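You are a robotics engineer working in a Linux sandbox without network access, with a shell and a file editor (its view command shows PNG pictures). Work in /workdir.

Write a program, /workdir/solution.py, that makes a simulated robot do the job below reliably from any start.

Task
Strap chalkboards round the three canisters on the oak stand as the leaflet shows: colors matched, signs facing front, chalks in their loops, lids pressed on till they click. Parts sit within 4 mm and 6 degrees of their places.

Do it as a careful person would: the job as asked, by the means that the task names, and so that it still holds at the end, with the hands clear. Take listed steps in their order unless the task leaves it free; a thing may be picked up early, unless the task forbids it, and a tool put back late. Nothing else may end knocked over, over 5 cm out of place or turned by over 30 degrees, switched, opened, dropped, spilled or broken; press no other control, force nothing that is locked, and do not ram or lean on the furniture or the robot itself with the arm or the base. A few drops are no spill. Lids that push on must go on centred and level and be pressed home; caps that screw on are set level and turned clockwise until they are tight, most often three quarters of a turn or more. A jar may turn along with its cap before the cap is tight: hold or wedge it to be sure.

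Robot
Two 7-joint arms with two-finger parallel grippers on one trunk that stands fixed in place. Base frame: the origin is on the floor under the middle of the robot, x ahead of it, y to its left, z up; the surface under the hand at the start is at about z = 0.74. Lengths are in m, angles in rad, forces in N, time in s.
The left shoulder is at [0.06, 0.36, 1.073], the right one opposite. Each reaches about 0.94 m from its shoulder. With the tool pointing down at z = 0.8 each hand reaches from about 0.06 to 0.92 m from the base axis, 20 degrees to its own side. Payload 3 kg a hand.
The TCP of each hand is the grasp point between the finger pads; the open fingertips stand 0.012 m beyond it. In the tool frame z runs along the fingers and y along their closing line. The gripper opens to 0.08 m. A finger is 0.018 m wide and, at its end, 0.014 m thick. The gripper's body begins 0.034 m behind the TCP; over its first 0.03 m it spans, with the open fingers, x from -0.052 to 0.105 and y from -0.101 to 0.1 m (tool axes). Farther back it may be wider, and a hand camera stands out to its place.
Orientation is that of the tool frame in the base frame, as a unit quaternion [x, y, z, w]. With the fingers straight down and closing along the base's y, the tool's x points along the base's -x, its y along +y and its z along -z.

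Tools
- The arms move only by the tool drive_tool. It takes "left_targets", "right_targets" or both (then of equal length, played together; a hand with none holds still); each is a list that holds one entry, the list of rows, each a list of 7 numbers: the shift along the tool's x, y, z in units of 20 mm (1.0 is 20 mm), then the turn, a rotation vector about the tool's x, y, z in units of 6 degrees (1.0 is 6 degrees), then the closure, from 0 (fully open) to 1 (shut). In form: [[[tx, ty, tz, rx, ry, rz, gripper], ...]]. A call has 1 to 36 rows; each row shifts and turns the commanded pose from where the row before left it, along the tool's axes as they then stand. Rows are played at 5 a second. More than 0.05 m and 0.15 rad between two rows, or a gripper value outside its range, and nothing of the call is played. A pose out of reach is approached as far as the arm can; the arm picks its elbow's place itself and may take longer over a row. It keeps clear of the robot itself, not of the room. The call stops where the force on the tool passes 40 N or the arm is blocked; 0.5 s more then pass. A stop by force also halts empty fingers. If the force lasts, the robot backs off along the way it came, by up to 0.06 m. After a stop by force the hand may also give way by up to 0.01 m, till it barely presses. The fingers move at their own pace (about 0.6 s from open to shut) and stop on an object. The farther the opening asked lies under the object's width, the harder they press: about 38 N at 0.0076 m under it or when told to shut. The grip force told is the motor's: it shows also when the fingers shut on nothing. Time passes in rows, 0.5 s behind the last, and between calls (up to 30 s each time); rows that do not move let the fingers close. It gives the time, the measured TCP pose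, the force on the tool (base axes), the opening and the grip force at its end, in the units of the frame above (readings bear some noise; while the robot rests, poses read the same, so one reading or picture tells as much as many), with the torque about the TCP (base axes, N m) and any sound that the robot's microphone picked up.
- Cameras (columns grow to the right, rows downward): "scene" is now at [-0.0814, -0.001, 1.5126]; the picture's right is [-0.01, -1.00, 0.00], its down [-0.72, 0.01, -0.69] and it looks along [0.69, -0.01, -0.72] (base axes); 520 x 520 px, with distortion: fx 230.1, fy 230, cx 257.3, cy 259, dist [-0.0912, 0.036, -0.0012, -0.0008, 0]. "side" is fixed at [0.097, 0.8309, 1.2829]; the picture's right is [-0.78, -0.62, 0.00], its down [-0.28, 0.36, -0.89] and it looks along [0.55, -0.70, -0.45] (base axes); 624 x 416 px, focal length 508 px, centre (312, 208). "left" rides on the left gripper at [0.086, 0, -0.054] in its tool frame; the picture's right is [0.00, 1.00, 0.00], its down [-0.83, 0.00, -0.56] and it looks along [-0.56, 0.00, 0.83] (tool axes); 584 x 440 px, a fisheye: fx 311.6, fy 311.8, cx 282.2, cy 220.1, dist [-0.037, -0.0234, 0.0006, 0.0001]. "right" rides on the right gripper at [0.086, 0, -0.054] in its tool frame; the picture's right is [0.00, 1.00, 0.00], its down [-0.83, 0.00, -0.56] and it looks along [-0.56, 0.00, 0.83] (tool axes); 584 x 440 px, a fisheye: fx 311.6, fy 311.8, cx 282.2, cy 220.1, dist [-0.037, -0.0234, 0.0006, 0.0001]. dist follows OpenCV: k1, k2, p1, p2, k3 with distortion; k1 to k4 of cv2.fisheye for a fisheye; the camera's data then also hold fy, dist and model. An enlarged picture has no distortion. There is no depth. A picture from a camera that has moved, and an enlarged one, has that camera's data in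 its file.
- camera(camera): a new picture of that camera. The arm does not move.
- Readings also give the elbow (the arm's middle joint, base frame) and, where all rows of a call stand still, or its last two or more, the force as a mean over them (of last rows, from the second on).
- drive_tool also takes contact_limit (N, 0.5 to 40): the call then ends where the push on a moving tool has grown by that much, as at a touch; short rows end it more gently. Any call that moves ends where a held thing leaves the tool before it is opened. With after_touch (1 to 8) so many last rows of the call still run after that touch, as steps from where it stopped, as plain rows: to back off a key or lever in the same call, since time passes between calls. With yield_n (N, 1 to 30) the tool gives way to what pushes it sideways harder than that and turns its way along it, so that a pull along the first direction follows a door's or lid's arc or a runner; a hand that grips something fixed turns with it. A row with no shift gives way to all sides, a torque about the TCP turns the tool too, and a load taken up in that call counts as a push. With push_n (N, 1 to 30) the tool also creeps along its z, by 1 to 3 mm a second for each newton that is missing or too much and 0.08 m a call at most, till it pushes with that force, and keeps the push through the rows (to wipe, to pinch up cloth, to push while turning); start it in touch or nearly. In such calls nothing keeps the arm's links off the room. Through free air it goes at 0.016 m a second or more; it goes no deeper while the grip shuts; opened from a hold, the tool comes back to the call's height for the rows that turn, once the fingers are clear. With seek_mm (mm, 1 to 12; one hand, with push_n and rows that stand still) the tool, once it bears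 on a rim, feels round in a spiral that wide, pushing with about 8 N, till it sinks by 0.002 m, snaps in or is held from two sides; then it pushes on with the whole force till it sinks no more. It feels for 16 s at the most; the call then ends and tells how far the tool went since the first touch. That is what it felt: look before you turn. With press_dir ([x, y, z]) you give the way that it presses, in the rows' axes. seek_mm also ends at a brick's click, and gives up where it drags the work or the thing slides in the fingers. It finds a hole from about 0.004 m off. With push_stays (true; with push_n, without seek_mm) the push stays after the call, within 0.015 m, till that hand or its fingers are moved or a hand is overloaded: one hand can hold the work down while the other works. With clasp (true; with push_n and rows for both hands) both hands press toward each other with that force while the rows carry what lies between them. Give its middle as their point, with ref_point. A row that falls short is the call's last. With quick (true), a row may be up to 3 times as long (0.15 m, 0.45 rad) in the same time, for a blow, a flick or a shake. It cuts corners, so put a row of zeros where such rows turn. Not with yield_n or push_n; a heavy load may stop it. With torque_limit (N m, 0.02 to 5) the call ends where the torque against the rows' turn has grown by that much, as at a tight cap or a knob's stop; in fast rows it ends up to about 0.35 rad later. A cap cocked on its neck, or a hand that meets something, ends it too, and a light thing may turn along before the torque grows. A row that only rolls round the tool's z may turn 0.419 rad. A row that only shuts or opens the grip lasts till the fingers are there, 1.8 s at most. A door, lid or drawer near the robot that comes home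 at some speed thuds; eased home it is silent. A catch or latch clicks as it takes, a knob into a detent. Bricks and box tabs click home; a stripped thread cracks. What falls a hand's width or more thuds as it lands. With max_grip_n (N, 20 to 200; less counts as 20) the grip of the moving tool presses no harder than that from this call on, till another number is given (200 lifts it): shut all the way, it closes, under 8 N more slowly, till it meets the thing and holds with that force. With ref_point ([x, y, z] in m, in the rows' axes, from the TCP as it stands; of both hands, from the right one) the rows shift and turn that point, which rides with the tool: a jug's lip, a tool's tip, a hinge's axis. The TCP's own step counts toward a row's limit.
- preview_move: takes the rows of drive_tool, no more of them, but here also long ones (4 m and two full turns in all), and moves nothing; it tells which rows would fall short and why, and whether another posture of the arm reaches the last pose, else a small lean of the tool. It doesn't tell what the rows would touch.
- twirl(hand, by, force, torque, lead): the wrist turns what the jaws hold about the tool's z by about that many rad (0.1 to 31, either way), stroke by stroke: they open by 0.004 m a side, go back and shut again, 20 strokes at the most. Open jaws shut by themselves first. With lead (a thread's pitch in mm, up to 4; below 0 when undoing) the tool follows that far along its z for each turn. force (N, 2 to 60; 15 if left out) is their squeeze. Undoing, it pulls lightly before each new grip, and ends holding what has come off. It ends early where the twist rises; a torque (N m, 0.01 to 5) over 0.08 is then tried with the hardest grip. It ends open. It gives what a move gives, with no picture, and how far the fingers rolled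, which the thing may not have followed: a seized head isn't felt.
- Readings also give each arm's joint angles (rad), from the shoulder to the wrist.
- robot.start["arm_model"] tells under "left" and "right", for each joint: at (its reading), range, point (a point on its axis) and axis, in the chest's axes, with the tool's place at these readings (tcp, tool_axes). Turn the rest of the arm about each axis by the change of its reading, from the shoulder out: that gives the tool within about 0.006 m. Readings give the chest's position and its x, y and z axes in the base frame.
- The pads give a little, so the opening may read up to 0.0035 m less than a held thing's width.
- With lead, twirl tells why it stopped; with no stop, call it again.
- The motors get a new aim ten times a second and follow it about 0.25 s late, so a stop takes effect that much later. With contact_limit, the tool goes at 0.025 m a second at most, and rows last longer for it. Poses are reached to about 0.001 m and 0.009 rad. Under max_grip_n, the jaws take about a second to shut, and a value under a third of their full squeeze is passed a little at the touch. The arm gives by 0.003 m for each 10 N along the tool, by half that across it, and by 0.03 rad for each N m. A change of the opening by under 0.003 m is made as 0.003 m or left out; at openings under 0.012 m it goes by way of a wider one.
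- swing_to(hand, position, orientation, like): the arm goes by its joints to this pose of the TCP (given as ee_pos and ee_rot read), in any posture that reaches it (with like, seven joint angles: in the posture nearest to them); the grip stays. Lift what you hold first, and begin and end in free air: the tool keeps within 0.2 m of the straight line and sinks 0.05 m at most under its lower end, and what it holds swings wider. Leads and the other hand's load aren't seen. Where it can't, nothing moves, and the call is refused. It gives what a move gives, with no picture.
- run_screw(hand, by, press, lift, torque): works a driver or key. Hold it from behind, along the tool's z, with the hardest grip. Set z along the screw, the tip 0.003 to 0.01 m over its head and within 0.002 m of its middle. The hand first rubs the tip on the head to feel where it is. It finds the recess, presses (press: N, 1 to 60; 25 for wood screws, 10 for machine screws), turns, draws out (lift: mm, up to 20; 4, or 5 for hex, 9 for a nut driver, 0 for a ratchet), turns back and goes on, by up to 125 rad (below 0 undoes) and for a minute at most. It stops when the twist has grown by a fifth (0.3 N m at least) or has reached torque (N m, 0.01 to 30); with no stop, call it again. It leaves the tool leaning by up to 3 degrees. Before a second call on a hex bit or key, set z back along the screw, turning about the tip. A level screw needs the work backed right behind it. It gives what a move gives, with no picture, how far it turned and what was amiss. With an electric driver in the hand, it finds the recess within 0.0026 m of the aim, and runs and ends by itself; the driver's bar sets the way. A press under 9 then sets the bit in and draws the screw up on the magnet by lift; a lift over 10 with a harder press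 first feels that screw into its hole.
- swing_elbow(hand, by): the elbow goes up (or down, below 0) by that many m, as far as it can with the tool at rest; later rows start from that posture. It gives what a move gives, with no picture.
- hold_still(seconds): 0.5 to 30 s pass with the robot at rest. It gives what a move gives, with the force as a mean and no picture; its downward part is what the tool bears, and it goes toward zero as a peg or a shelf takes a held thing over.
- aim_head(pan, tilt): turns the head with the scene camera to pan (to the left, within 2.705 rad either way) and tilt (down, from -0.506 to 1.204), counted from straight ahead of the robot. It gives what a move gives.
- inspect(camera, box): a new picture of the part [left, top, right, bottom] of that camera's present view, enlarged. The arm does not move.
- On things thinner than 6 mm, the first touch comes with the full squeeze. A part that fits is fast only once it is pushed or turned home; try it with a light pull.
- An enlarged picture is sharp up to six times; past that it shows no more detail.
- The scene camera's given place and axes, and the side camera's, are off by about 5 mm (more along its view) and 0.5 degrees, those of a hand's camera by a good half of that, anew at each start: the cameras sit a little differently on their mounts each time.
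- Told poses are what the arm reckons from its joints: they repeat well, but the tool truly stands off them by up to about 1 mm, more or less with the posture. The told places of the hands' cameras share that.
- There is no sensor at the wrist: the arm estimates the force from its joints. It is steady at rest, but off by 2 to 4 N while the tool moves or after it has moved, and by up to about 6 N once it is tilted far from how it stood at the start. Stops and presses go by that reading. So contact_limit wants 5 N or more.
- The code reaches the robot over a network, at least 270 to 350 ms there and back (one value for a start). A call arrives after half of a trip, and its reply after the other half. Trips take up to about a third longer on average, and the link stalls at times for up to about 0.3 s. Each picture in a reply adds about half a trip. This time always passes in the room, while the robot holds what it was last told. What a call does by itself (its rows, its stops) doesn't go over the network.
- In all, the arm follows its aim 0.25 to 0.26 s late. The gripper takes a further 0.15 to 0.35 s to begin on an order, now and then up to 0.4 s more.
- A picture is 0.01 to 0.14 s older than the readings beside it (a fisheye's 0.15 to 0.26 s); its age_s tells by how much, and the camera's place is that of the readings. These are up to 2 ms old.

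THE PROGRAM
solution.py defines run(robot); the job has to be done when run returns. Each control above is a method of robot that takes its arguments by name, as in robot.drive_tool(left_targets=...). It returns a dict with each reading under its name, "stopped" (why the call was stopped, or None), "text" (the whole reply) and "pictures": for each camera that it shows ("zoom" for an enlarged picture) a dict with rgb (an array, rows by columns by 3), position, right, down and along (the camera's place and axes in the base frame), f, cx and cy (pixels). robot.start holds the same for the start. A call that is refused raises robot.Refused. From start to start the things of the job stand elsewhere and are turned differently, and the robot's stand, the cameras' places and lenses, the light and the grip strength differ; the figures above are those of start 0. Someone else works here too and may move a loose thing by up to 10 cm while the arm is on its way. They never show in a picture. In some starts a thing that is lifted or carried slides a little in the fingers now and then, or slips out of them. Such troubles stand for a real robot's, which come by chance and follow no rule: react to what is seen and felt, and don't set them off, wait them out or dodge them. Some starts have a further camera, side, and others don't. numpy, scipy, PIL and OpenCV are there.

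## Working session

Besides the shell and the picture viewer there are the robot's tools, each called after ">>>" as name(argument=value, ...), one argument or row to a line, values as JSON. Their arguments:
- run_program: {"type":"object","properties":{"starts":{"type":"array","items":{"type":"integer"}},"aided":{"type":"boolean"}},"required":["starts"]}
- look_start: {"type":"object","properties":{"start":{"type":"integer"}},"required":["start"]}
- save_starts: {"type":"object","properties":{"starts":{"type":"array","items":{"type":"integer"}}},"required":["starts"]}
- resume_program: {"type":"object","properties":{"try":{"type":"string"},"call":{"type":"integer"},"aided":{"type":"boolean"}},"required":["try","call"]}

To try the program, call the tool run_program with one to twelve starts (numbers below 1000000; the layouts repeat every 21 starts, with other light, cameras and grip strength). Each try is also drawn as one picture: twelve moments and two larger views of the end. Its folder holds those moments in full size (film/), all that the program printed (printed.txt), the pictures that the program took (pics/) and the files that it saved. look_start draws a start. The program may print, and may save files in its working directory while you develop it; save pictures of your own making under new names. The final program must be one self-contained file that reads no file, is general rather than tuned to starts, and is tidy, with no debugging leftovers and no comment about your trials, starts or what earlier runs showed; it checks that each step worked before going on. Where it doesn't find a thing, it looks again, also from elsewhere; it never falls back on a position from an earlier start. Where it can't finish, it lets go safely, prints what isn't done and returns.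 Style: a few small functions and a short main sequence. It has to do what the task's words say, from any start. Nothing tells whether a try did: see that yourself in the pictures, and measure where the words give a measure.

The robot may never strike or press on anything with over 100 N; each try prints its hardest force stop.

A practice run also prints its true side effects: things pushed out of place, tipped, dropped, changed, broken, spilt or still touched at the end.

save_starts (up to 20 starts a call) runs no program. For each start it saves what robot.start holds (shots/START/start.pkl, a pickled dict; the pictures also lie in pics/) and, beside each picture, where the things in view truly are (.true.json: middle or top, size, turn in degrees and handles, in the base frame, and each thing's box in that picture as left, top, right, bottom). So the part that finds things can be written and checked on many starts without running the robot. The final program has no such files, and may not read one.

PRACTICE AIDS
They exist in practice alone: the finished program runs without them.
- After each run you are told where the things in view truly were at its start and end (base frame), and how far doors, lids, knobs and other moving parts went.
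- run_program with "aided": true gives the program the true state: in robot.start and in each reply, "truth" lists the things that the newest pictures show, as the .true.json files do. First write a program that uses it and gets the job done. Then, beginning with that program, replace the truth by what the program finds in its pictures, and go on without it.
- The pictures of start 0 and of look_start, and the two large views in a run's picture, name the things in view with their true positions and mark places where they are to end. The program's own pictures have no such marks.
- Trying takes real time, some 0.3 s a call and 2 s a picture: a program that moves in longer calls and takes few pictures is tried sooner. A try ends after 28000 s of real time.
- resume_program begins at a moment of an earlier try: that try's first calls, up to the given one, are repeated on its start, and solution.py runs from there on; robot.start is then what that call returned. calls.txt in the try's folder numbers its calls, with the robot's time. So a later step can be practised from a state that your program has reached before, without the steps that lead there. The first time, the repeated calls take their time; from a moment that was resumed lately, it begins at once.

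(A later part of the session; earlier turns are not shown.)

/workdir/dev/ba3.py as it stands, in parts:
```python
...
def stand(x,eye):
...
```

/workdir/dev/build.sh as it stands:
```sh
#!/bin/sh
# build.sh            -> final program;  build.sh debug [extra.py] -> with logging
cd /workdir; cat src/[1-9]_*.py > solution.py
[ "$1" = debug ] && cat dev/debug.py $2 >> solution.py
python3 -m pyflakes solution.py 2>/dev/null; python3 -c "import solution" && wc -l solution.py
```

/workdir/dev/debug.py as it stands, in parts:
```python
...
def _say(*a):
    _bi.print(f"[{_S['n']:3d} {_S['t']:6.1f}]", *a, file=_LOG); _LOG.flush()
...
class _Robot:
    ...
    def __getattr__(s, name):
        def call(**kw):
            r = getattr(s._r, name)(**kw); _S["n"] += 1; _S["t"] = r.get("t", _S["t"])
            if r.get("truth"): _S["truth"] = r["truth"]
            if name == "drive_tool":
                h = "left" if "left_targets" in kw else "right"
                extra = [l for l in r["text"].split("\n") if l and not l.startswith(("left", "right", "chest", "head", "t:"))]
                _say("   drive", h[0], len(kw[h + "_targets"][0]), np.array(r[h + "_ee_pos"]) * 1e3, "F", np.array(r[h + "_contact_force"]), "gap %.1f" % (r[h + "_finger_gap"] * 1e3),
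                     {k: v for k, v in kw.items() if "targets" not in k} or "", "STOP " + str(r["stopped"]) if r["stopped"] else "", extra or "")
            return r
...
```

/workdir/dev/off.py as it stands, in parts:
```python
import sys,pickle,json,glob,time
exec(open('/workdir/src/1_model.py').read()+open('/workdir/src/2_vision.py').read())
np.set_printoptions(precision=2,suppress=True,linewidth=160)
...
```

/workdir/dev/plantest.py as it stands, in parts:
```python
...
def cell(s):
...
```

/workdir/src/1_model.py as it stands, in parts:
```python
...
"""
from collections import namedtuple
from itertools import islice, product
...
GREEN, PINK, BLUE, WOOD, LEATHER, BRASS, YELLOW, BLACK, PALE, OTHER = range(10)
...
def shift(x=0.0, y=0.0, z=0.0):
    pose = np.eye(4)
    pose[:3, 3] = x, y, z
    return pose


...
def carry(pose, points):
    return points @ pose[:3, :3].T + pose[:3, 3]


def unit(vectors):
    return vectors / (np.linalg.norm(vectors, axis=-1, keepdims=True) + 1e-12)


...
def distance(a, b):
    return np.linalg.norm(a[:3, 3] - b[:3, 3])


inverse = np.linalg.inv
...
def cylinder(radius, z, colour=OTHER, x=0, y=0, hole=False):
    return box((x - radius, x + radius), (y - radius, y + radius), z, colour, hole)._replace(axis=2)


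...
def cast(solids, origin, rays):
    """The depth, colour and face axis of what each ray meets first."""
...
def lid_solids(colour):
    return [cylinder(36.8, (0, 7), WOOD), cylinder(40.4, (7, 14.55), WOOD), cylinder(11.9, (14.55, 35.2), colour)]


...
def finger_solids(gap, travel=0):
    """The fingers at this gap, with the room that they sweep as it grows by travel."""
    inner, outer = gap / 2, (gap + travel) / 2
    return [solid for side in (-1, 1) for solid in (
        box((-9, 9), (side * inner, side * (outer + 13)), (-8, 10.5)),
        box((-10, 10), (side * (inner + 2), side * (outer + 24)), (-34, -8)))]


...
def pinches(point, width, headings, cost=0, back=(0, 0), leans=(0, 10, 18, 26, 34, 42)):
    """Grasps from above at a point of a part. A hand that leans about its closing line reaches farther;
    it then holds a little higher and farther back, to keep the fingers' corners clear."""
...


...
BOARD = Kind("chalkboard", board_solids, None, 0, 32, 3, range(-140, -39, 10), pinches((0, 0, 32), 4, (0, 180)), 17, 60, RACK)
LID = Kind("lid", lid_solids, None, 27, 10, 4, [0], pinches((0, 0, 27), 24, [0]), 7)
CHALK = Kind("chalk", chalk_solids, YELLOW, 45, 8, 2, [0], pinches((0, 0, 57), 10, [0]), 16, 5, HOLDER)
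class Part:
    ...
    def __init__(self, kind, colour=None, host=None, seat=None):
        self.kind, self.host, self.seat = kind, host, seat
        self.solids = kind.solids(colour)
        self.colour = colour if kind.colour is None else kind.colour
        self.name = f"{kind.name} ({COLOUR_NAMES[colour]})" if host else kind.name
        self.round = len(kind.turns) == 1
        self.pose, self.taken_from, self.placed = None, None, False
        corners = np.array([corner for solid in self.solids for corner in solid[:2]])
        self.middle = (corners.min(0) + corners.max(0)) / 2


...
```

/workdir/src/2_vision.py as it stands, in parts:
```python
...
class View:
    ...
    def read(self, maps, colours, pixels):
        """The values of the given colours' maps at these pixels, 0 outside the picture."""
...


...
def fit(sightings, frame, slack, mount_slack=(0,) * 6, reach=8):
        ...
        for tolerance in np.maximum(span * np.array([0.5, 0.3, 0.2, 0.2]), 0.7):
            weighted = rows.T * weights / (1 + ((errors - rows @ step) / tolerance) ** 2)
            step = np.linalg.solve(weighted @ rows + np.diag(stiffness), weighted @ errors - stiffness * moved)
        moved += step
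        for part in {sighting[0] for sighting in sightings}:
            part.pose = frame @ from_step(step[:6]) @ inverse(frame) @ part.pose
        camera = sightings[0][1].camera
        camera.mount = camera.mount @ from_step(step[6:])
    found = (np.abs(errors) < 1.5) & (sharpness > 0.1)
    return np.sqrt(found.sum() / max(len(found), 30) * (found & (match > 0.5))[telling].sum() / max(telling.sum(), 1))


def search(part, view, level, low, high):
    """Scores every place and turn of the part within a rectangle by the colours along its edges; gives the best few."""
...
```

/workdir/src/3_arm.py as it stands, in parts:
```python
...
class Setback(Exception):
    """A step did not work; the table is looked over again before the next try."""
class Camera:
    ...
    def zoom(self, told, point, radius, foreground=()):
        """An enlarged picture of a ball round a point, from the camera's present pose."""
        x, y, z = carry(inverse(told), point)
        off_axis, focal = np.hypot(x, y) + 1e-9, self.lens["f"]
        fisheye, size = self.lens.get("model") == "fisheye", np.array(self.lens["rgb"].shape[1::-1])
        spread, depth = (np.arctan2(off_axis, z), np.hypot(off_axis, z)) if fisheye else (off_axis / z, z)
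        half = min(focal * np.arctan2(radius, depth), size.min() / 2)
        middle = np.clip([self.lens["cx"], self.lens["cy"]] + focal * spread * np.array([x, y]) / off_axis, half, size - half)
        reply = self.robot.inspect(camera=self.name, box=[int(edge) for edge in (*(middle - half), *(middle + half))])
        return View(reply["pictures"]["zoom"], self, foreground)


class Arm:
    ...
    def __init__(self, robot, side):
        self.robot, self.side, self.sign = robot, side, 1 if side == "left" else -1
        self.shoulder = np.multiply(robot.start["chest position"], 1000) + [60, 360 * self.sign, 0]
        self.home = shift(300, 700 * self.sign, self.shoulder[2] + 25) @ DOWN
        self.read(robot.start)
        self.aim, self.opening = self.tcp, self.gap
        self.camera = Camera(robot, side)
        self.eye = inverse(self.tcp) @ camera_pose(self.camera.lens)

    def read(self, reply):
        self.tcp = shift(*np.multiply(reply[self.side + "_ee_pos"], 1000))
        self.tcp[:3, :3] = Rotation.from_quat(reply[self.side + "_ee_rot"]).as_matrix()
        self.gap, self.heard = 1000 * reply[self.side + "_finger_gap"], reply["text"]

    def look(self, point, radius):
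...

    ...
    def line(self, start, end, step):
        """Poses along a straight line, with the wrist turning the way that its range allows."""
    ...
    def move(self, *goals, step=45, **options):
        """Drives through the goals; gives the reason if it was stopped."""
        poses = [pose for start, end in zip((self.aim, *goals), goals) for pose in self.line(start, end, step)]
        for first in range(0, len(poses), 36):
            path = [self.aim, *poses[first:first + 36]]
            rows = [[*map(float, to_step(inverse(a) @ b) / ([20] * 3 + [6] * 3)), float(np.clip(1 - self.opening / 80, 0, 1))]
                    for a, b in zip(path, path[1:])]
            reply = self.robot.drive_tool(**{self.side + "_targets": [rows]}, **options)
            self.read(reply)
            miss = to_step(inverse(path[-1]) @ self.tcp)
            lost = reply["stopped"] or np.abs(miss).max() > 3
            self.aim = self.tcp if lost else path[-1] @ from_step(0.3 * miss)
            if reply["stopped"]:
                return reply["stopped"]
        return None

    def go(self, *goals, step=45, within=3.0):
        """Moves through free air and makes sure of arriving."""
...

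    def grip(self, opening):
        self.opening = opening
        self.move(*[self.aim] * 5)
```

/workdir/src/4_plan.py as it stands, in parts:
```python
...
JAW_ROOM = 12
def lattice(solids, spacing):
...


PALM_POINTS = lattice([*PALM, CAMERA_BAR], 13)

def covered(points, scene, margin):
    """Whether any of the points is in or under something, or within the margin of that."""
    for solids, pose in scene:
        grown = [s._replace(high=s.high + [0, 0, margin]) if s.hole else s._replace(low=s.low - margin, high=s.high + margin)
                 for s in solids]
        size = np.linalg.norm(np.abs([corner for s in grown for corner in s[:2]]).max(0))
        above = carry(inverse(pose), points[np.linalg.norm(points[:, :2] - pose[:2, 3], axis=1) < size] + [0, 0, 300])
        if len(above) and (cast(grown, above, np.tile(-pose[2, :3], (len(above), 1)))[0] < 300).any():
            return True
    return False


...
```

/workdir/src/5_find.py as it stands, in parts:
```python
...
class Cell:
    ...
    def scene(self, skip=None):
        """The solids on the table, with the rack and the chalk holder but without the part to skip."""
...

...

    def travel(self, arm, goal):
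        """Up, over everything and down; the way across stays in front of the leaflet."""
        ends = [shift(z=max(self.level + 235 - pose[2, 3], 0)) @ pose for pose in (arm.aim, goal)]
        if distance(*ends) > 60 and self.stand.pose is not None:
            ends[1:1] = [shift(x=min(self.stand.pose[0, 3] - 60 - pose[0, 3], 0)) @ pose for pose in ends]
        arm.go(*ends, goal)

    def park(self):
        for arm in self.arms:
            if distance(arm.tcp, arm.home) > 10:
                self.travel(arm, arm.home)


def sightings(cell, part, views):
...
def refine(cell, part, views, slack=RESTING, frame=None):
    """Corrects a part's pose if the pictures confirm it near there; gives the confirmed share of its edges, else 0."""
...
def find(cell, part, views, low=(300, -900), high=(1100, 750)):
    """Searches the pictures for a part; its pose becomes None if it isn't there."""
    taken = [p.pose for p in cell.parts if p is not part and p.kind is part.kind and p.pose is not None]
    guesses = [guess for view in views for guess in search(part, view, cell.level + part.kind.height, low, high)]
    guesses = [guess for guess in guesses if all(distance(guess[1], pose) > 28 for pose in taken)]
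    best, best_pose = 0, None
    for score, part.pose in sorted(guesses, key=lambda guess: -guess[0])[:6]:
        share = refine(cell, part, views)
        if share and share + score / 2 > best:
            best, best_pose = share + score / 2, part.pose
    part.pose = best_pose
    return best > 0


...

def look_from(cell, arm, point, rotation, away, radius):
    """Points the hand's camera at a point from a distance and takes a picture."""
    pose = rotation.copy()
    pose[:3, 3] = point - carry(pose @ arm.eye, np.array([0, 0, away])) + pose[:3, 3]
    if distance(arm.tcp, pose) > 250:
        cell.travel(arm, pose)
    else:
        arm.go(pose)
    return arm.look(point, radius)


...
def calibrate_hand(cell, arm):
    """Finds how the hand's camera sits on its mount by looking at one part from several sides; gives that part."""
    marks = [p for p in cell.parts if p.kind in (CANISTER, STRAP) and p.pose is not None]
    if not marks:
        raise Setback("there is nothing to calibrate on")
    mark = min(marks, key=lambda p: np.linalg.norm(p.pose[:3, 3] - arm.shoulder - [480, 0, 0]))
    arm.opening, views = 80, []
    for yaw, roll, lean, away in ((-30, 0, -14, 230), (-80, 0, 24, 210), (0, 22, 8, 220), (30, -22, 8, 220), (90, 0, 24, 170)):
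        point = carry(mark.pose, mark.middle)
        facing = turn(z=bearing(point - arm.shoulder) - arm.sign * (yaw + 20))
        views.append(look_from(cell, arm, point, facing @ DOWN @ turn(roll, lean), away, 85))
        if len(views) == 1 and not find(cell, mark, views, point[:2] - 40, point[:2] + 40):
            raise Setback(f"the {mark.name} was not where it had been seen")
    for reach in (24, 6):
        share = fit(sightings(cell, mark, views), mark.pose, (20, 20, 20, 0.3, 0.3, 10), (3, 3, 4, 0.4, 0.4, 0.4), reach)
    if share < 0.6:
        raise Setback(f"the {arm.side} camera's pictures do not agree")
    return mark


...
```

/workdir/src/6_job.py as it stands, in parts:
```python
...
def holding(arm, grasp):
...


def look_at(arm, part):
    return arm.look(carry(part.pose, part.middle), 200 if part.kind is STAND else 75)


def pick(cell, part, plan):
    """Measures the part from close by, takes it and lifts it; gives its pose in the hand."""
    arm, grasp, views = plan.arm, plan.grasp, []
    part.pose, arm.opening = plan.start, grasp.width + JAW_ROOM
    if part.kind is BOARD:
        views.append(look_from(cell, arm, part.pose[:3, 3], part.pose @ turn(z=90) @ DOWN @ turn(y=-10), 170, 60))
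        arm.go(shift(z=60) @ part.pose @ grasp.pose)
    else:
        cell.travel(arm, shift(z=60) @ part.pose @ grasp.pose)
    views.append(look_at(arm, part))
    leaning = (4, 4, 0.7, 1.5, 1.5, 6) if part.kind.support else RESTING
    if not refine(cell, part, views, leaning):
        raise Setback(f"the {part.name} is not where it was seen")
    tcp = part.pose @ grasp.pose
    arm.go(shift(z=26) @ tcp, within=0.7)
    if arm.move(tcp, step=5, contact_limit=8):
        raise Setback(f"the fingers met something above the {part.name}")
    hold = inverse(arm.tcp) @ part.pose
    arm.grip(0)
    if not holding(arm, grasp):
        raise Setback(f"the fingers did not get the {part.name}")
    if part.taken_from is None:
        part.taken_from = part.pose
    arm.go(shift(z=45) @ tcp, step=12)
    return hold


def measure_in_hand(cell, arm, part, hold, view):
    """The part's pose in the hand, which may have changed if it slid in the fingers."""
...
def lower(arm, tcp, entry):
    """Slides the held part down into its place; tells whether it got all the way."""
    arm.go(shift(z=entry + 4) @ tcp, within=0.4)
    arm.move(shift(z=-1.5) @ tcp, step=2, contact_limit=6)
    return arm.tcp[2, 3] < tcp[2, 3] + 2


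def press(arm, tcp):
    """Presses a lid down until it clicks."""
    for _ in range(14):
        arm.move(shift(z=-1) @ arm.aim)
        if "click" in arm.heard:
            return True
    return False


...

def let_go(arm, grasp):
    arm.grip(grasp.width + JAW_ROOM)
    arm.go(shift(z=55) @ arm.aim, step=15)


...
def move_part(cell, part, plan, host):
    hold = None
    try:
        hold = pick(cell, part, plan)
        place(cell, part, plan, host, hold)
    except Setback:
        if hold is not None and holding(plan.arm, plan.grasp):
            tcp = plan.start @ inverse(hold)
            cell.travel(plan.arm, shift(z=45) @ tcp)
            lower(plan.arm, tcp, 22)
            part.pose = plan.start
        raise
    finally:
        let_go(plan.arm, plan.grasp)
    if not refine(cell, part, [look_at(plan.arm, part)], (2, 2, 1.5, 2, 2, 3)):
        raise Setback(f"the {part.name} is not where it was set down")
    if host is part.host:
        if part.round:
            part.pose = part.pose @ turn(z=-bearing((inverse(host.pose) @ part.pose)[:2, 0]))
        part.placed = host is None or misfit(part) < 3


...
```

View /tmp/a.png

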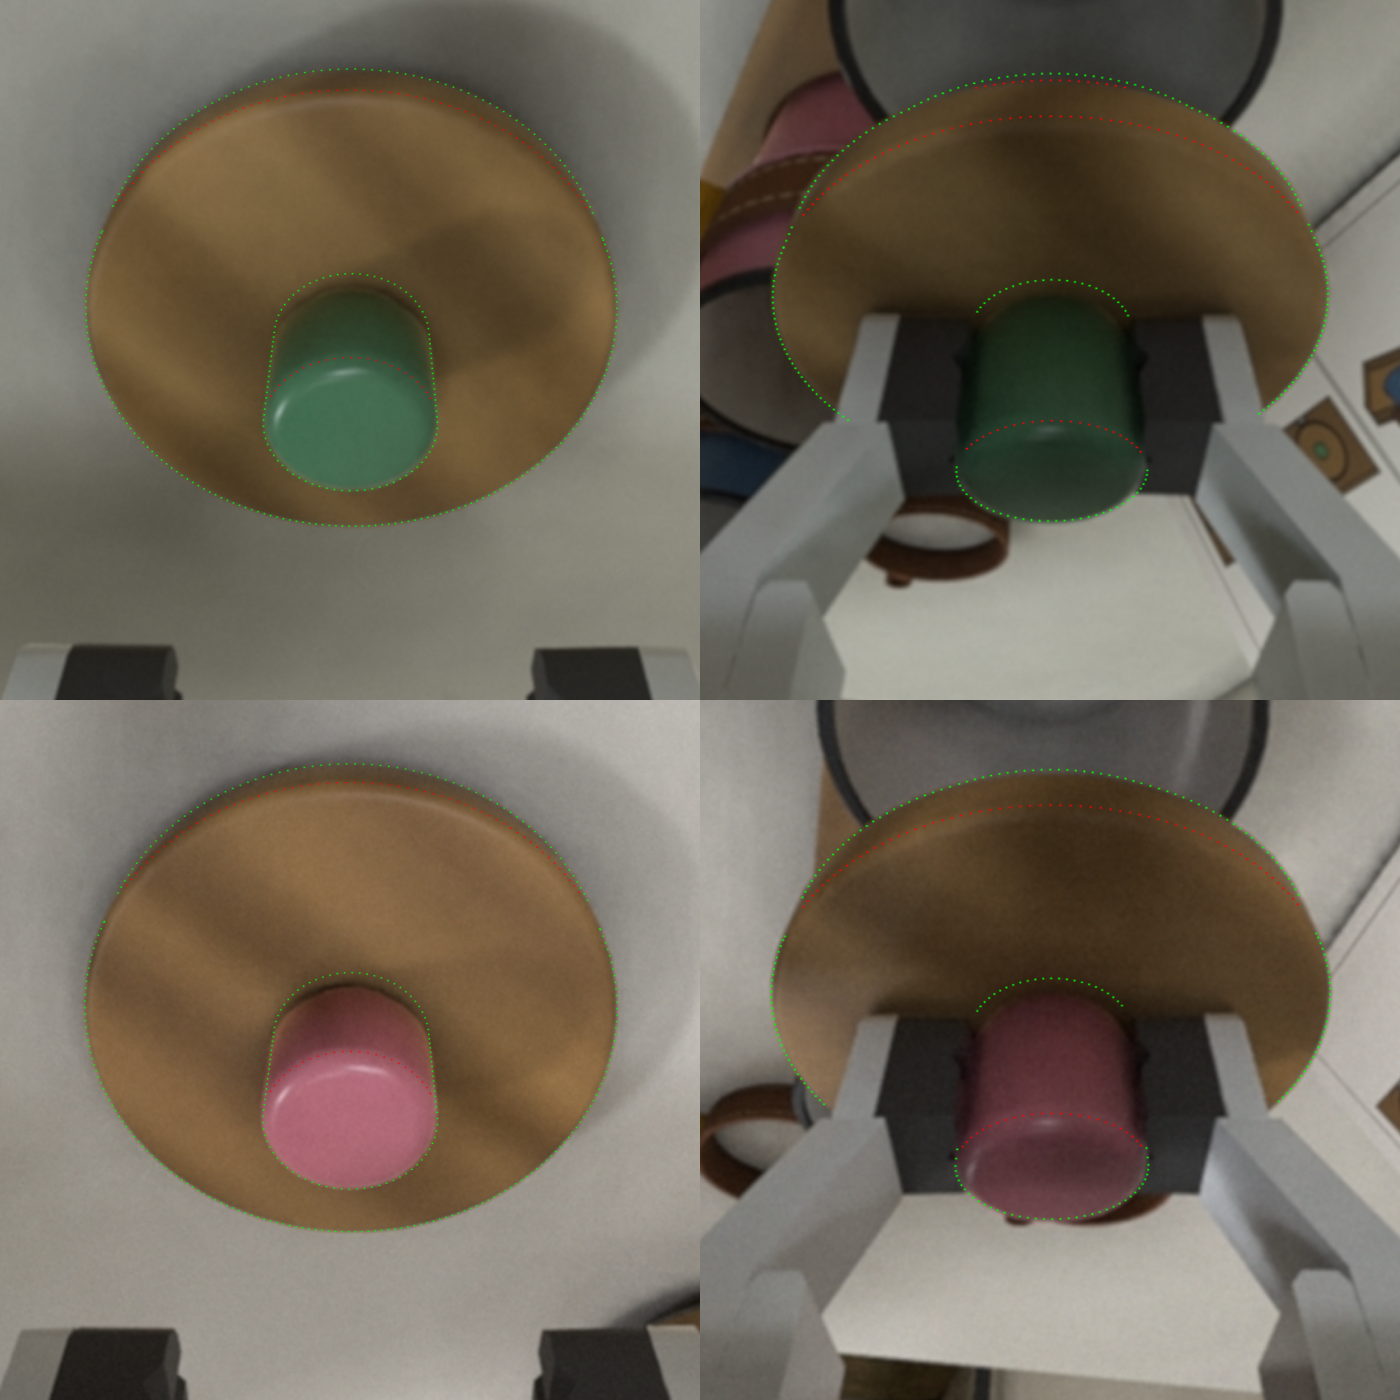

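```bash
cd /workdir && awk '$1=="[618"{f=1} f' runs/009_start3/log.txt | grep -v "FIND\|scene\|chalkboard" | sed 's/SURVEY.*lig/SURVEY lig/' | cut -c1-190 | grep -v "drive [lr] 1 " | awk '{n=substr($1,2)+0} n<662 || (n>=777 && n<=800)' | sed 's/   */ /g'
```

```text
[618 1361.1] drive l 4 [799.7 402.2 821.2] F [-1.3 0.2 -0.2] gap 35.8 
[618 1361.1] PRINT Setback: the lid (green) does not show in the hand as it should
[619 1366.1] drive l 21 [ 299.6 699.4 1097.2] F [-1.2 0.5 -1.2] gap 35.8 
[622 1366.1] SURVEY lig:800,403,25 lip:702,-1,-0 lib:676,-125,-10 chg:521,-237,-22 chp:499,-314,-28 chb:510,-276,-25 cpu 2.1
[622 1366.1] PLAN_PART lid (green) cost 0.0 left (24, 0) on canister (green) goal [745.58 102.27 833.07 0.27 0.08 -67.87] cpu 0.0
[623 1374.3] drive l 20 [799.9 402.2 827. ] F [-2.1 -0.2 0.5] gap 35.8 
[624 1374.3] fit#790 lid (green) left [624] share 0.65 moved [ 0.77 -0.75 -0.98 0.19 0.19 0. ] at [799.26 401.53 739.05 0.28 0.06 -65.25]
[626 1377.8] drive l 6 [799.3 401.5 767.3] F [-2.3 -1. 3.7] gap 35.8 {'contact_limit': 8} 
[627 1379.8] drive l 5 [799.4 401.7 767.5] F [-1.4 0.6 3. ] gap 22.7 
[628 1381.4] drive l 4 [799.1 401.3 809.9] F [-0.8 0.3 -1.5] gap 22.7 
[629 1386.0] drive l 19 [755. 78.3 895.4] F [-0.8 1.4 -1. ] gap 22.7 
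[630 1386.0] fit#791 lid (green) left [630] share 0.39 moved [-0.12 -0.28 -0.28 0.31 0.06 0. ] at [754.5 78.06 867.43 -0.09 0.42 -68.08]
[630 1386.0] fit#792 lid (green) left [630] share 0.40 moved [-0.15 -0.28 -0.33 0.33 0.17 0. ] at [754.49 78.09 867.48 -0.03 0.53 -68.08]
[631 1391.3] drive l 19 [799.3 403.4 812.7] F [-1.1 0.7 -0.2] gap 22.7 
[633 1395.8] drive l 14 [799.4 403.3 767.3] F [-0.3 0.7 2.4] gap 22.7 {'contact_limit': 6} 
[633 1395.8] LOWER True off [-0.3 0.66 -0.98] cpu 0.0
[634 1398.0] drive l 5 [799.3 403.3 767.1] F [-1.8 0.7 3.6] gap 35.5 
[635 1399.7] drive l 4 [800.1 402.9 820.7] F [-0.5 0. -1. ] gap 35.8 
[635 1399.7] PRINT Setback: the lid (green) does not show in the hand as it should
[636 1404.4] drive l 20 [ 300.5 700.8 1097.1] F [-0.9 1. 0.3] gap 35.8 
[639 1404.4] SURVEY lig:800,404,-65 lip:None lib:677,-125,-10 chg:521,-237,-22 chp:499,-314,-28 chb:510,-276,-25 cpu 2.0
[639 1404.4] PLAN_PART lid (green) cost 0.0 left (24, 0) on canister (green) goal [745.58 102.27 833.07 0.27 0.08 -67.87] cpu 0.0
[640 1412.6] drive l 20 [799.4 404.3 825.9] F [-1.7 1.2 -0.6] gap 35.8 
[641 1412.6] fit#806 lid (green) left [641] share 0.64 moved [-0.88 1.63 -1.17 0.16 0.18 0.01] at [800.76 405.71 738.86 0.24 0.07 -65.24]
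[644 1417.1] drive l 6 [800.8 405.8 765.3] F [-0.7 0.5 0.2] gap 35.8 {'contact_limit': 8} 
[645 1419.3] drive l 5 [800.9 405.7 765.5] F [-0.6 0.5 0.1] gap 0.0 
[646 1421.5] drive l 5 [800.9 405.8 765.5] F [-0.7 0.6 0.1] gap 36.0 
[647 1423.0] drive l 4 [800.5 405.7 819.9] F [-1. 0.2 -1. ] gap 36.0 
[647 1423.0] PRINT Setback: the fingers did not get the lid (green)
[648 1427.8] drive l 20 [ 299.5 701.3 1096.5] F [-0.7 -0.4 -0.8] gap 36.0 
[651 1427.8] SURVEY lig:None lip:None lib:None chg:521,-237,-22 chp:499,-314,-28 chb:510,-276,-25 cpu 2.8
[652 1436.5] drive l 19 [462. 102.2 982.2] F [-2.5 -0.2 -0.5] gap 36.0 
[653 1436.5] fit#831 lid (pink) left [653] share 0.00 moved [0. 0. 0. 0. 0. 0.] at [728. 8. 740.06 0. 0. -22.67]
[653 1436.5] fit#832 lid (pink) left [653] share 0.00 moved [-1.64 -1. -0.03 0. -0.01 -0. ] at [710.08 -36.05 740.03 0. -0.01 -29.79]
[653 1436.5] fit#833 lid (pink) left [653] share 0.00 moved [-0. -0. 0. 0. 0. -0.] at [792. -88. 740.06 0. 0. -30.44]
[653 1436.5] fit#834 lid (pink) left [653] share 0.00 moved [ 3.53 1.55 0.05 -0.01 0.01 -0.01] at [707.85 -12.23 740.11 -0. 0.01 -27.11]
[654 1439.8] drive l 10 [443.7 360.7 983.3] F [-0.5 -0.4 -0.8] gap 36.0 
[655 1439.8] fit#835 lid (pink) left [655] share 0.58 moved [ 0.46 0.6 -0.01 0.01 0.03 0. ] at [536.31 404.69 740.05 0. 0.03 13.21]
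[655 1439.8] fit#836 lid (pink) left [655] share 0.00 moved [-0.01 0.88 -0. -0. -0. -0. ] at [704.65 -27.4 740.05 -0. 0. -47.82]
[655 1439.8] fit#837 lid (pink) left [655] share 0.00 moved [0. 0. 0. 0. 0. 0.] at [748. -4. 740.06 0. 0. -42.63]
[655 1439.8] fit#838 lid (pink) left [655] share 0.00 moved [ 0. -0. 0. 0. 0. 0.] at [728. 16. 740.06 0. 0. -42.5 ]
[655 1439.8] PLAN_PART lid (pink) cost 0.4 left (24, -10) on canister (pink) goal [730.11 -15.26 833.53 0.22 0.15 -67.87] cpu 0.1
[656 1444.2] drive l 15 [535.3 405.6 827.6] F [-0.9 0.1 0.3] gap 36.0 
[657 1444.2] fit#839 lid (pink) left [657] share 0.62 moved [ 0.97 2.02 -0.83 0.1 0.22 -0.02] at [538.44 405.37 739.22 0.17 0.19 -46.81]
[659 1448.1] drive l 6 [538.5 405.8 768.8] F [-1.8 -1. 2.3] gap 36.0 {'contact_limit': 8} STOP stopped in row 6 (left hand): the force on the tool changed by as much as was asked; the c
[660 1449.9] drive l 5 [538.5 405.8 768.9] F [-1.2 -0.5 1. ] gap 36.0 
[661 1451.5] drive l 4 [538. 405.2 823.5] F [-0.5 -0.4 -1.1] gap 36.0 
[661 1451.5] PRINT Setback: the fingers met something above the lid (pink)
[777 1697.9] SURVEY lig:None lip:None lib:675,-127,-10 chg:521,-237,-22 chp:499,-314,-28 chb:510,-276,-25 cpu 2.9
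[777 1697.9] PLAN_PART lid (blue) cost inf None None on canister (blue) goal [ 712.5 -128.82 833.64 -0.24 0.02 -98.63] cpu 10.1
[777 1697.9] PRINT Setback: no hand can take the lid (blue) to its place
[780 1697.9] SURVEY lig:None lip:None lib:None chg:521,-237,-22 chp:499,-314,-28 chb:510,-276,-25 cpu 3.0
[781 1721.0] drive l 18 [462.2 101.4 982.9] F [-0.6 0.8 -0.4] gap 35.8 
[782 1721.0] fit#1120 lid (blue) left [782] share 0.65 moved [-1.21 0.53 -0.04 0.02 0.02 0. ] at [674.72 387.65 740.01 0.01 0.02 39.24]
[782 1721.0] fit#1121 lid (blue) left [782] share 0.00 moved [ 0. -0. 0. 0. 0. -0.] at [ 716. -104. 740.06 0. 0. -37.6 ]
[782 1721.0] fit#1122 lid (blue) left [782] share 0.00 moved [ 0.68 0.45 0.01 -0. 0. -0.01] at [ 692.81 -124.11 740.07 -0. 0. -41.85]
[782 1721.0] fit#1123 lid (blue) left [782] share 0.00 moved [0. 0. 0. 0. 0. 0.] at [ 772. -196. 740.06 0. 0. -41.87]
[782 1721.0] PLAN_PART lid (blue) cost 1.6 left (24, -18) on canister (blue) goal [ 712.5 -128.82 833.64 -0.18 0.12 -38.63] cpu 0.2
[783 1725.5] drive l 15 [675.5 387.4 828.5] F [-2.2 -0.2 0.3] gap 35.8 
[784 1725.5] fit#1124 lid (blue) left [784] share 0.53 moved [ 0.75 -0.08 -0.63 0.03 0.06 -0. ] at [675.29 387.14 739.38 0.04 0.07 -35.76]
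[786 1729.0] drive l 6 [675.6 387.3 769.4] F [-0.9 -0.8 3.2] gap 35.8 {'contact_limit': 8} 
[787 1731.2] drive l 5 [675.5 387.5 769.6] F [-1.8 -0.9 3.8] gap 22.6 
[788 1732.8] drive l 4 [674.8 386.7 813. ] F [-1.9 0.6 -2. ] gap 22.6 
[789 1734.3] drive l 21 [675.4 387. 948.6] F [-2.1 -0.2 -0.4] gap 0.0 STOP stopped in row 4 (left hand): the held thing left the tool; the commanded pose is now the measured one ['heard
[790 1736.5] drive l 5 [675.2 387. 948.9] F [-2.1 -0.3 -0.3] gap 36.0 
[791 1738.1] drive l 4 [ 674.8 386.5 1003.7] F [-1.8 -0.1 -1.7] gap 36.0 
[791 1738.1] PRINT Setback: the left arm was stopped: stopped in row 4 (left hand): the held thing left the tool; the commanded pose is now the measured one
[792 1742.1] drive l 16 [ 298.9 700. 1097.9] F [-1.3 -1.1 -0.4] gap 36.0 
[795 1742.1] SURVEY lig:None lip:None lib:None chg:521,-237,-22 chp:499,-314,-28 chb:510,-276,-25 cpu 3.1
[796 1750.8] drive l 18 [463.4 102.2 982.9] F [-1.1 0.2 -0.5] gap 36.0 
[797 1750.8] fit#1148 lid (blue) left [797] share 0.64 moved [ 0.54 -0.56 0.02 0. 0.01 -0. ] at [676.78 391.91 740.07 -0. 0.01 39.72]
[797 1750.8] fit#1149 lid (blue) left [797] share 0.00 moved [0. 0. 0. 0. 0. 0.] at [ 716. -104. 740.06 0. 0. -37.85]
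[797 1750.8] fit#1150 lid (blue) left [797] share 0.00 moved [ 0.27 0.68 0. -0. -0. 0. ] at [ 692.66 -119.67 740.06 -0. -0. -41.69]
[797 1750.8] fit#1151 lid (blue) left [797] share 0.00 moved [ 0. -0. 0. 0. 0. -0.] at [ 772. -196. 740.06 0. 0. -42.08]
[797 1750.8] PLAN_PART lid (blue) cost 1.6 left (24, -18) on canister (blue) goal [ 712.5 -128.82 833.64 -0.18 0.12 -38.63] cpu 0.2
[798 1755.3] drive l 15 [676.7 393. 828.8] F [-1.7 -0.5 0.4] gap 36.0 
[799 1755.3] fit#1152 lid (blue) left [799] share 0.51 moved [ 0.48 -0.35 -0.99 0.04 0.09 -0. ] at [676.97 391.35 739.08 0.05 0.08 -35.28]
```

View /workdir/runs/009_start3/film.png

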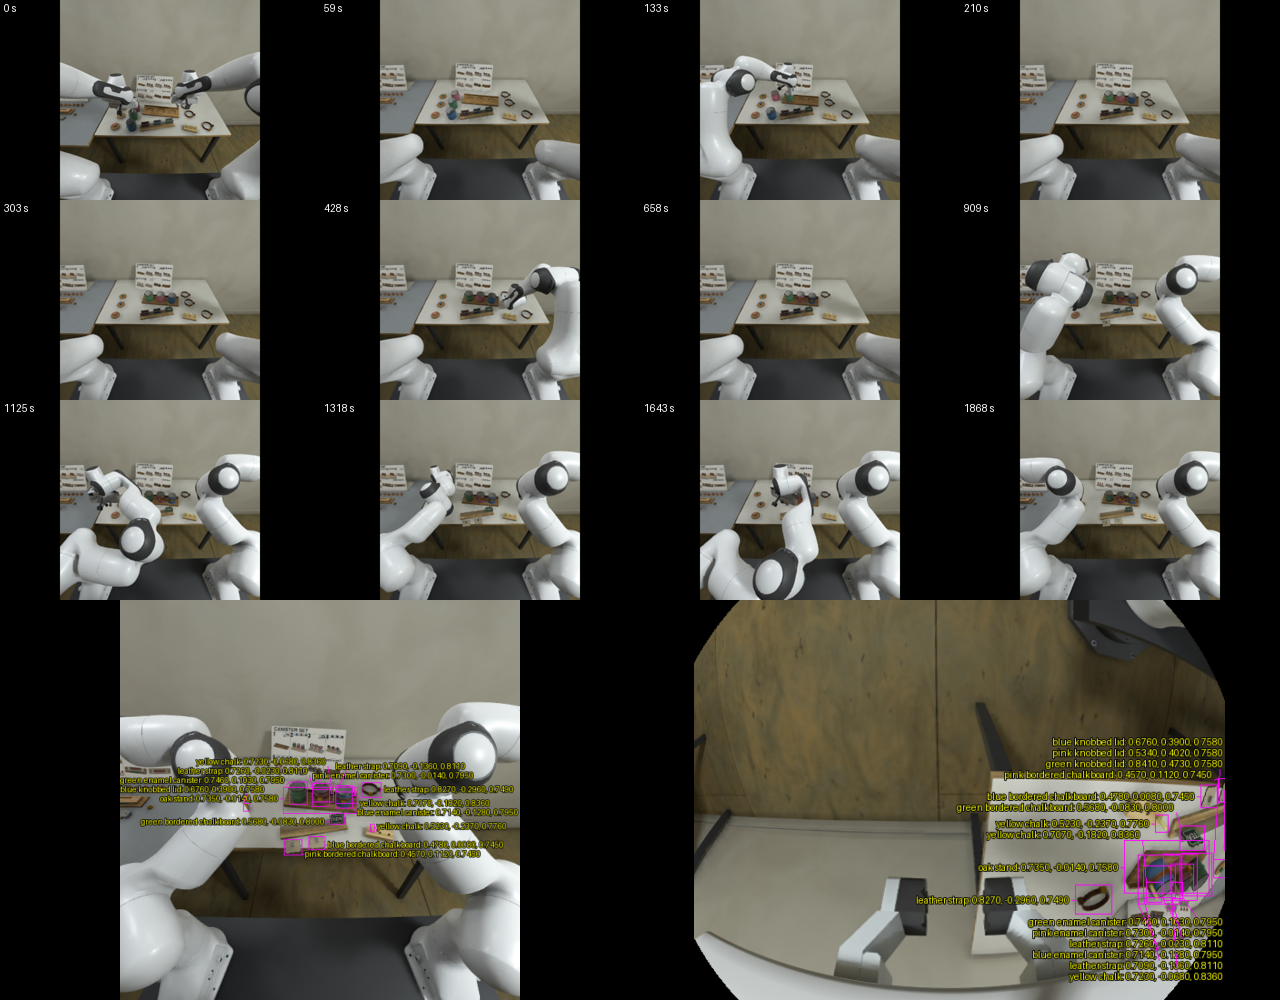

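```bash
cd /workdir && python3 - <<'E'
import re
def sub(f,a,b,n=1):
    s=open(f).read(); assert s.count(a)>=1,(f,a); open(f,'w').write(s.replace(a,b) if n==0 else s.replace(a,b,n))
sub('src/1_model.py','return [cylinder(36.8, (0, 7), WOOD), cylinder(40.4, (7, 14.55), WOOD), cylinder(11.9, (14.55, 35.2), colour)]',
    'return [cylinder(36, (0, 7), WOOD), cylinder(40.4, (7.6, 14.4), WOOD), cylinder(11.8, (16.3, 35.2), colour)]')
sub('src/1_model.py','pinches((0, 0, 27), 24, [0])','pinches((0, 0, 29.5), 24, [0])')
sub('src/2_vision.py','''    found = (np.abs(errors) < 1.5) & (sharpness > 0.1)
    return np.sqrt(found.sum() / max(len(found), 30) * (found & (match > 0.5))[telling].sum() / max(telling.sum(), 1))''',
'''    found = (np.abs(errors) < 1.5) & (sharpness > 0.1)
    telling |= telling.sum() < 20
    return np.sqrt(found.sum() / max(len(found), 30) * (found & (match > 0.5))[telling].mean())''')
sub('src/3_arm.py','half = min(focal * np.arctan2(radius, depth), size.min() / 2)','half = min(focal * np.arctan2(radius, depth), 0.45 * size.min())')
sub('src/3_arm.py','''        self.read(robot.start)
        self.aim, self.opening = self.tcp, self.gap''','''        self.read(robot.start)
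        self.aim, self.opening, self.home_joints, self.clicked = self.tcp, self.gap, None, False''')
sub('src/3_arm.py','''        self.gap, self.heard = 1000 * reply[self.side + "_finger_gap"], reply["text"]
''','''        self.gap, self.joints = 1000 * reply[self.side + "_finger_gap"], np.array(reply[self.side + "_joint angles"])
        self.force = np.array(reply[self.side + "_contact_force"])
''')
sub('src/3_arm.py','''            self.read(reply)
            miss =''','''            self.read(reply)
            self.clicked |= bool(re.search("heard.*(snap|click)", reply["text"]))
            miss =''')
sub('src/3_arm.py','''    def grip(self, opening):''','''    def tuck_elbow(self):
        """At home, takes up the posture of the first time there, as the elbow wanders during the work."""
        if self.home_joints is None:
            self.home_joints = self.joints
        if np.abs(self.joints - self.home_joints).max() > 0.35:
            self.read(self.robot.swing_to(hand=self.side, position=list(self.home[:3, 3] / 1000), like=list(self.home_joints),
                                          orientation=list(Rotation.from_matrix(self.home[:3, :3]).as_quat())))
            self.aim = self.tcp

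    def grip(self, opening):''')
sub('src/1_model.py','from collections import','import re\nfrom collections import')
sub('src/4_plan.py','''def covered(points, scene, margin):
    """Whether any of the points is in or under something, or within the margin of that."""''','''def depths(points, scene, margin):
    """For each thing nearby, grown by the margin, how far the points would have to rise to be above it."""''')
sub('src/4_plan.py','''        if len(above) and (cast(grown, above, np.tile(-pose[2, :3], (len(above), 1)))[0] < 300).any():
            return True
    return False
''','''        if len(above):
            yield 300 - cast(grown, above, np.tile(-pose[2, :3], (len(above), 1)))[0].min()


def covered(points, scene, margin):
    return any(depth > 0 for depth in depths(points, scene, margin))
''')
sub('src/5_find.py','''    def travel(self, arm, goal):
        """Up, over everything and down; the way across stays in front of the leaflet."""
        ends = [shift(z=max(self.level + 235 - pose[2, 3], 0)) @ pose for pose in (arm.aim, goal)]
        if distance(*ends) > 60 and self.stand.pose is not None:
            ends[1:1] = [shift(x=min(self.stand.pose[0, 3] - 60 - pose[0, 3], 0)) @ pose for pose in ends]
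        arm.go(*ends, goal)
''','''    def route(self, start, goal, height):
        """Up to the height, across and down; the way across stays in front of the leaflet."""
        ends = [shift(z=max(height - pose[2, 3], 0)) @ pose for pose in (start, goal)]
        if distance(*ends) > 60 and self.stand.pose is not None:
            ends[1:1] = [shift(x=min(self.stand.pose[0, 3] - 20 - pose[0, 3], 0)) @ pose for pose in ends]
        return [*ends, goal]

    def travel(self, arm, goal):
        arm.go(*self.route(arm.aim, goal, self.level + 235))

    def bring(self, arm, goal, part, hold):
        """Carries a part gently, and no higher than the things on its way demand."""
        body = np.concatenate([PALM_POINTS, lattice(finger_solids(arm.gap), 12), carry(hold, lattice(part.solids, 12))])
        corners, others = self.route(arm.aim, goal, 0), self.scene(part)
        poses = [pose for start, end in zip(corners, corners[1:]) for pose in arm.line(start, end, 20)]
        height = max((pose[2, 3] + depth for pose in poses for depth in depths(carry(pose, body), others, 14)), default=0)
        arm.go(*self.route(arm.aim, goal, height), step=28)
''')
sub('src/5_find.py','''                self.travel(arm, arm.home)
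''','''                self.travel(arm, arm.home)
                arm.tuck_elbow()
''')
sub('src/5_find.py','''    guesses = [guess for guess in guesses if all(distance(guess[1], pose) > 28 for pose in taken)]
''','''    guesses = [(score, pose) for score, pose in guesses if all(distance(pose, other) > 28 for other in taken)
               and not covered(np.array([[*pose[:2, 3], cell.level]]), others, -4)]
''')
sub('src/5_find.py','''    guesses = [guess for view in views''','''    others = [(p.solids, p.pose) for p in cell.parts if p is not part and p.pose is not None]
    guesses = [guess for view in views''')
sub('src/5_find.py','''def look_from(cell, arm, point, rotation, away, radius):
    """Points the hand's camera at a point from a distance and takes a picture."""
    pose = rotation.copy()
    pose[:3, 3] = point - carry(pose @ arm.eye, np.array([0, 0, away])) + pose[:3, 3]''','''def look_from(cell, arm, point, rotation, away, radius, aside=0):
    """Points the hand's camera at a point from a distance, or a little past it, and takes a picture."""
    pose = rotation.copy()
    pose[:3, 3] = point - carry(pose @ arm.eye, np.array([aside, 0, away])) + pose[:3, 3]''')
sub('src/5_find.py','''    for yaw, roll, lean, away in ((-30, 0, -14, 230), (-80, 0, 24, 210), (0, 22, 8, 220), (30, -22, 8, 220), (90, 0, 24, 170)):
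''','''    for yaw, roll, lean, away, aside in ((-30, 0, -14, 230, 0), (-80, 0, 24, 210, 0), (-10, 0, 15, 200, 110), (-10, 0, 15, 200, -110),
                                         (0, 22, 8, 220, 0), (30, -22, 8, 220, 0), (90, 0, 24, 170, 0)):
''')
sub('src/5_find.py','away, 85))','away, 70, aside))')
s=open('src/6_job.py').read()
a=s.index('def look_at'); b=s.index('def pick')
s=s[:a]+'''def look_at(arm, part, pose=None):
    pose = part.pose if pose is None else pose
    return arm.look(carry(pose, part.middle), min(part.radius + 12, 130))


'''+s[b:]
a=s.index('def press'); b=s.index('def let_go')
s=s[:a]+'''def press(arm):
    """Presses a lid down, harder and harder, until it clicks."""
    for _ in range(24):
        if arm.clicked or arm.move(shift(z=-2) @ arm.aim):
            break
    return arm.clicked


def place(cell, part, plan, host, hold):
    """Measures the held part and its host from one standpoint, and sets the one on the other."""
    arm, entry = plan.arm, part.kind.entry if host else 0
    seat = inverse(host.pose) @ plan.goal if host else plan.goal
    for attempt in range(4):
        goal = host.pose @ seat if host else seat
        hover = shift(z=entry + 22) @ goal @ inverse(hold)
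        if part.kind is LID:
            hover = shift(*-25 * unit(hover[:2, 0]), 6) @ hover
        if attempt:
            arm.go(shift(z=hover[2, 3] - arm.aim[2, 3]) @ arm.aim, hover, step=12)
        else:
            cell.bring(arm, hover, part, hold)
        if not holding(arm, plan.grasp):
            raise Setback(f"the {part.name} slipped out of the fingers")
        hold = measure_in_hand(cell, arm, part, hold, look_at(arm, part, arm.tcp @ hold))
        if host:
            view = arm.look(goal[:3, 3], 130) if host is cell.stand else look_at(arm, host)
            if not refine(cell, host, [view], (4, 4, 1, 0.6, 0.6, 3)):
                raise Setback(f"the {host.name} is not where it was seen")
        arm.clicked = False
        seated = lower(arm, (host.pose @ seat if host else seat) @ inverse(hold), entry)
        if seated and (part.kind is not LID or not host or press(arm)):
            part.pose = arm.tcp @ hold
            return
    raise Setback(f"the {part.name} would not go in")


'''+s[b:]
s=s.replace('return arm.tcp[2, 3] < tcp[2, 3] + 2','return arm.tcp[2, 3] < tcp[2, 3] + 3')
s=s.replace('''        hold = pick(cell, part, plan)
''','''        hold = pick(cell, part, plan)
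        origin = part.pose
''').replace('''            tcp = plan.start @ inverse(hold)
            cell.travel(plan.arm, shift(z=45) @ tcp)
            lower(plan.arm, tcp, 22)
            part.pose = plan.start''','''            tcp = origin @ inverse(hold)
            cell.travel(plan.arm, shift(z=45) @ tcp)
            lower(plan.arm, tcp, 22)
            part.pose = origin''')
s=s.replace('''    arm.grip(grasp.width + JAW_ROOM)
''','''    arm.move(arm.tcp)
    arm.grip(grasp.width + JAW_ROOM)
''')
open('src/6_job.py','w').write(s)
sub('src/1_model.py','''        self.middle = (corners.min(0) + corners.max(0)) / 2
''','''        self.middle, self.radius = (corners.min(0) + corners.max(0)) / 2, np.sort(np.ptp(corners, axis=0))[1:].mean() * 0.6
''')
sub('dev/debug.py','''"gap %.1f" % (r[h + "_finger_gap"] * 1e3),''','''"gap %.1f" % (r[h + "_finger_gap"] * 1e3), np.array(r[h + "_joint angles"]).round(1) if len(kw[h + "_targets"][0]) > 9 and "contact_limit" not in kw else "",''')
sub('dev/debug.py','''            return r
        return call''','''            if name == "swing_to": _say("   SWING", kw["hand"], np.array(r[kw["hand"] + "_joint angles"]), r["stopped"] or "")
            return r
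        return call''')
sub('dev/debug.py','''"STOP " + str(r["stopped"]) if''','''"STOP " + str(r["stopped"])[11:75] if''')
E
grep -n "arm.aim" src/3_arm.py | head -3; dev/build.sh debug
```

```text
1074 solution.py
```

```bash
cd /workdir && grep -m1 -o "STOP.*asked.*" runs/009_start12/log.txt; python3 - <<'E'
def sub(f,a,b,n=1):
    s=open(f).read(); assert s.count(a)>=1,(f,a); open(f,'w').write(s.replace(a,b) if n==0 else s.replace(a,b,n))
sub('src/6_job.py','''    for _ in range(24):
        if arm.clicked or arm.move(shift(z=-2) @ arm.aim):
            break
    return arm.clicked''','''    for force in (15, 21, 27, 33, 40):
        if not arm.clicked:
            arm.move(shift(z=-40) @ arm.aim, step=1.2, contact_limit=force)
    return arm.clicked''')
sub('src/6_job.py','''    arm.move(arm.tcp)
''','')
E
dev/build.sh debug
cat > dev/ev.sh <<'E'
#!/bin/sh
# ev.sh RUNDIR [from to] : condensed log
f=${2:-0}; t=${3:-99999}
awk -v f=$f -v t=$t '{s=$0; sub(/^\[ */,"",s); n=s+0} n>=f && n<=t' $1/log.txt | grep -v "FIND\|scene \[" | sed "s/   */ /g; s/\[ /[/g; s/ cpu.*//; s/{'contact_limit': \([0-9]*\)}/CL\1/" | cut -c1-${W:-200}
E
cat > dev/top.sh <<'E'
#!/bin/sh
# top.sh RUNDIR... : one line per event of note
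for r in "$@"; do echo "== $r"; grep "PRINT\|MISFIT\|LOWER False\|PLAN_PART\|heard\|SWING\|END" $r/log.txt | sed "s/   */ /g; s/\[ /[/g; s/ cpu.*//; s/ goal .*//; s/drive.*CL/CL/; s/drive.*{'contact_limit': \([0-9]*\)}.*\['/CL\1 /; s/PLAN_PART//" | cut -c1-130; done
E
chmod +x dev/*.sh
```

```text
STOP stopped in row 7 (right hand): the force on the tool changed by as much as was asked; the commanded pose now lies on the row's line, as far along as the tool got ["stopped in row 7 (right hand): the force on the tool changed by as much as was asked; the commanded pose now lies on the row's line, as far along as the tool got"]
1073 solution.py
```

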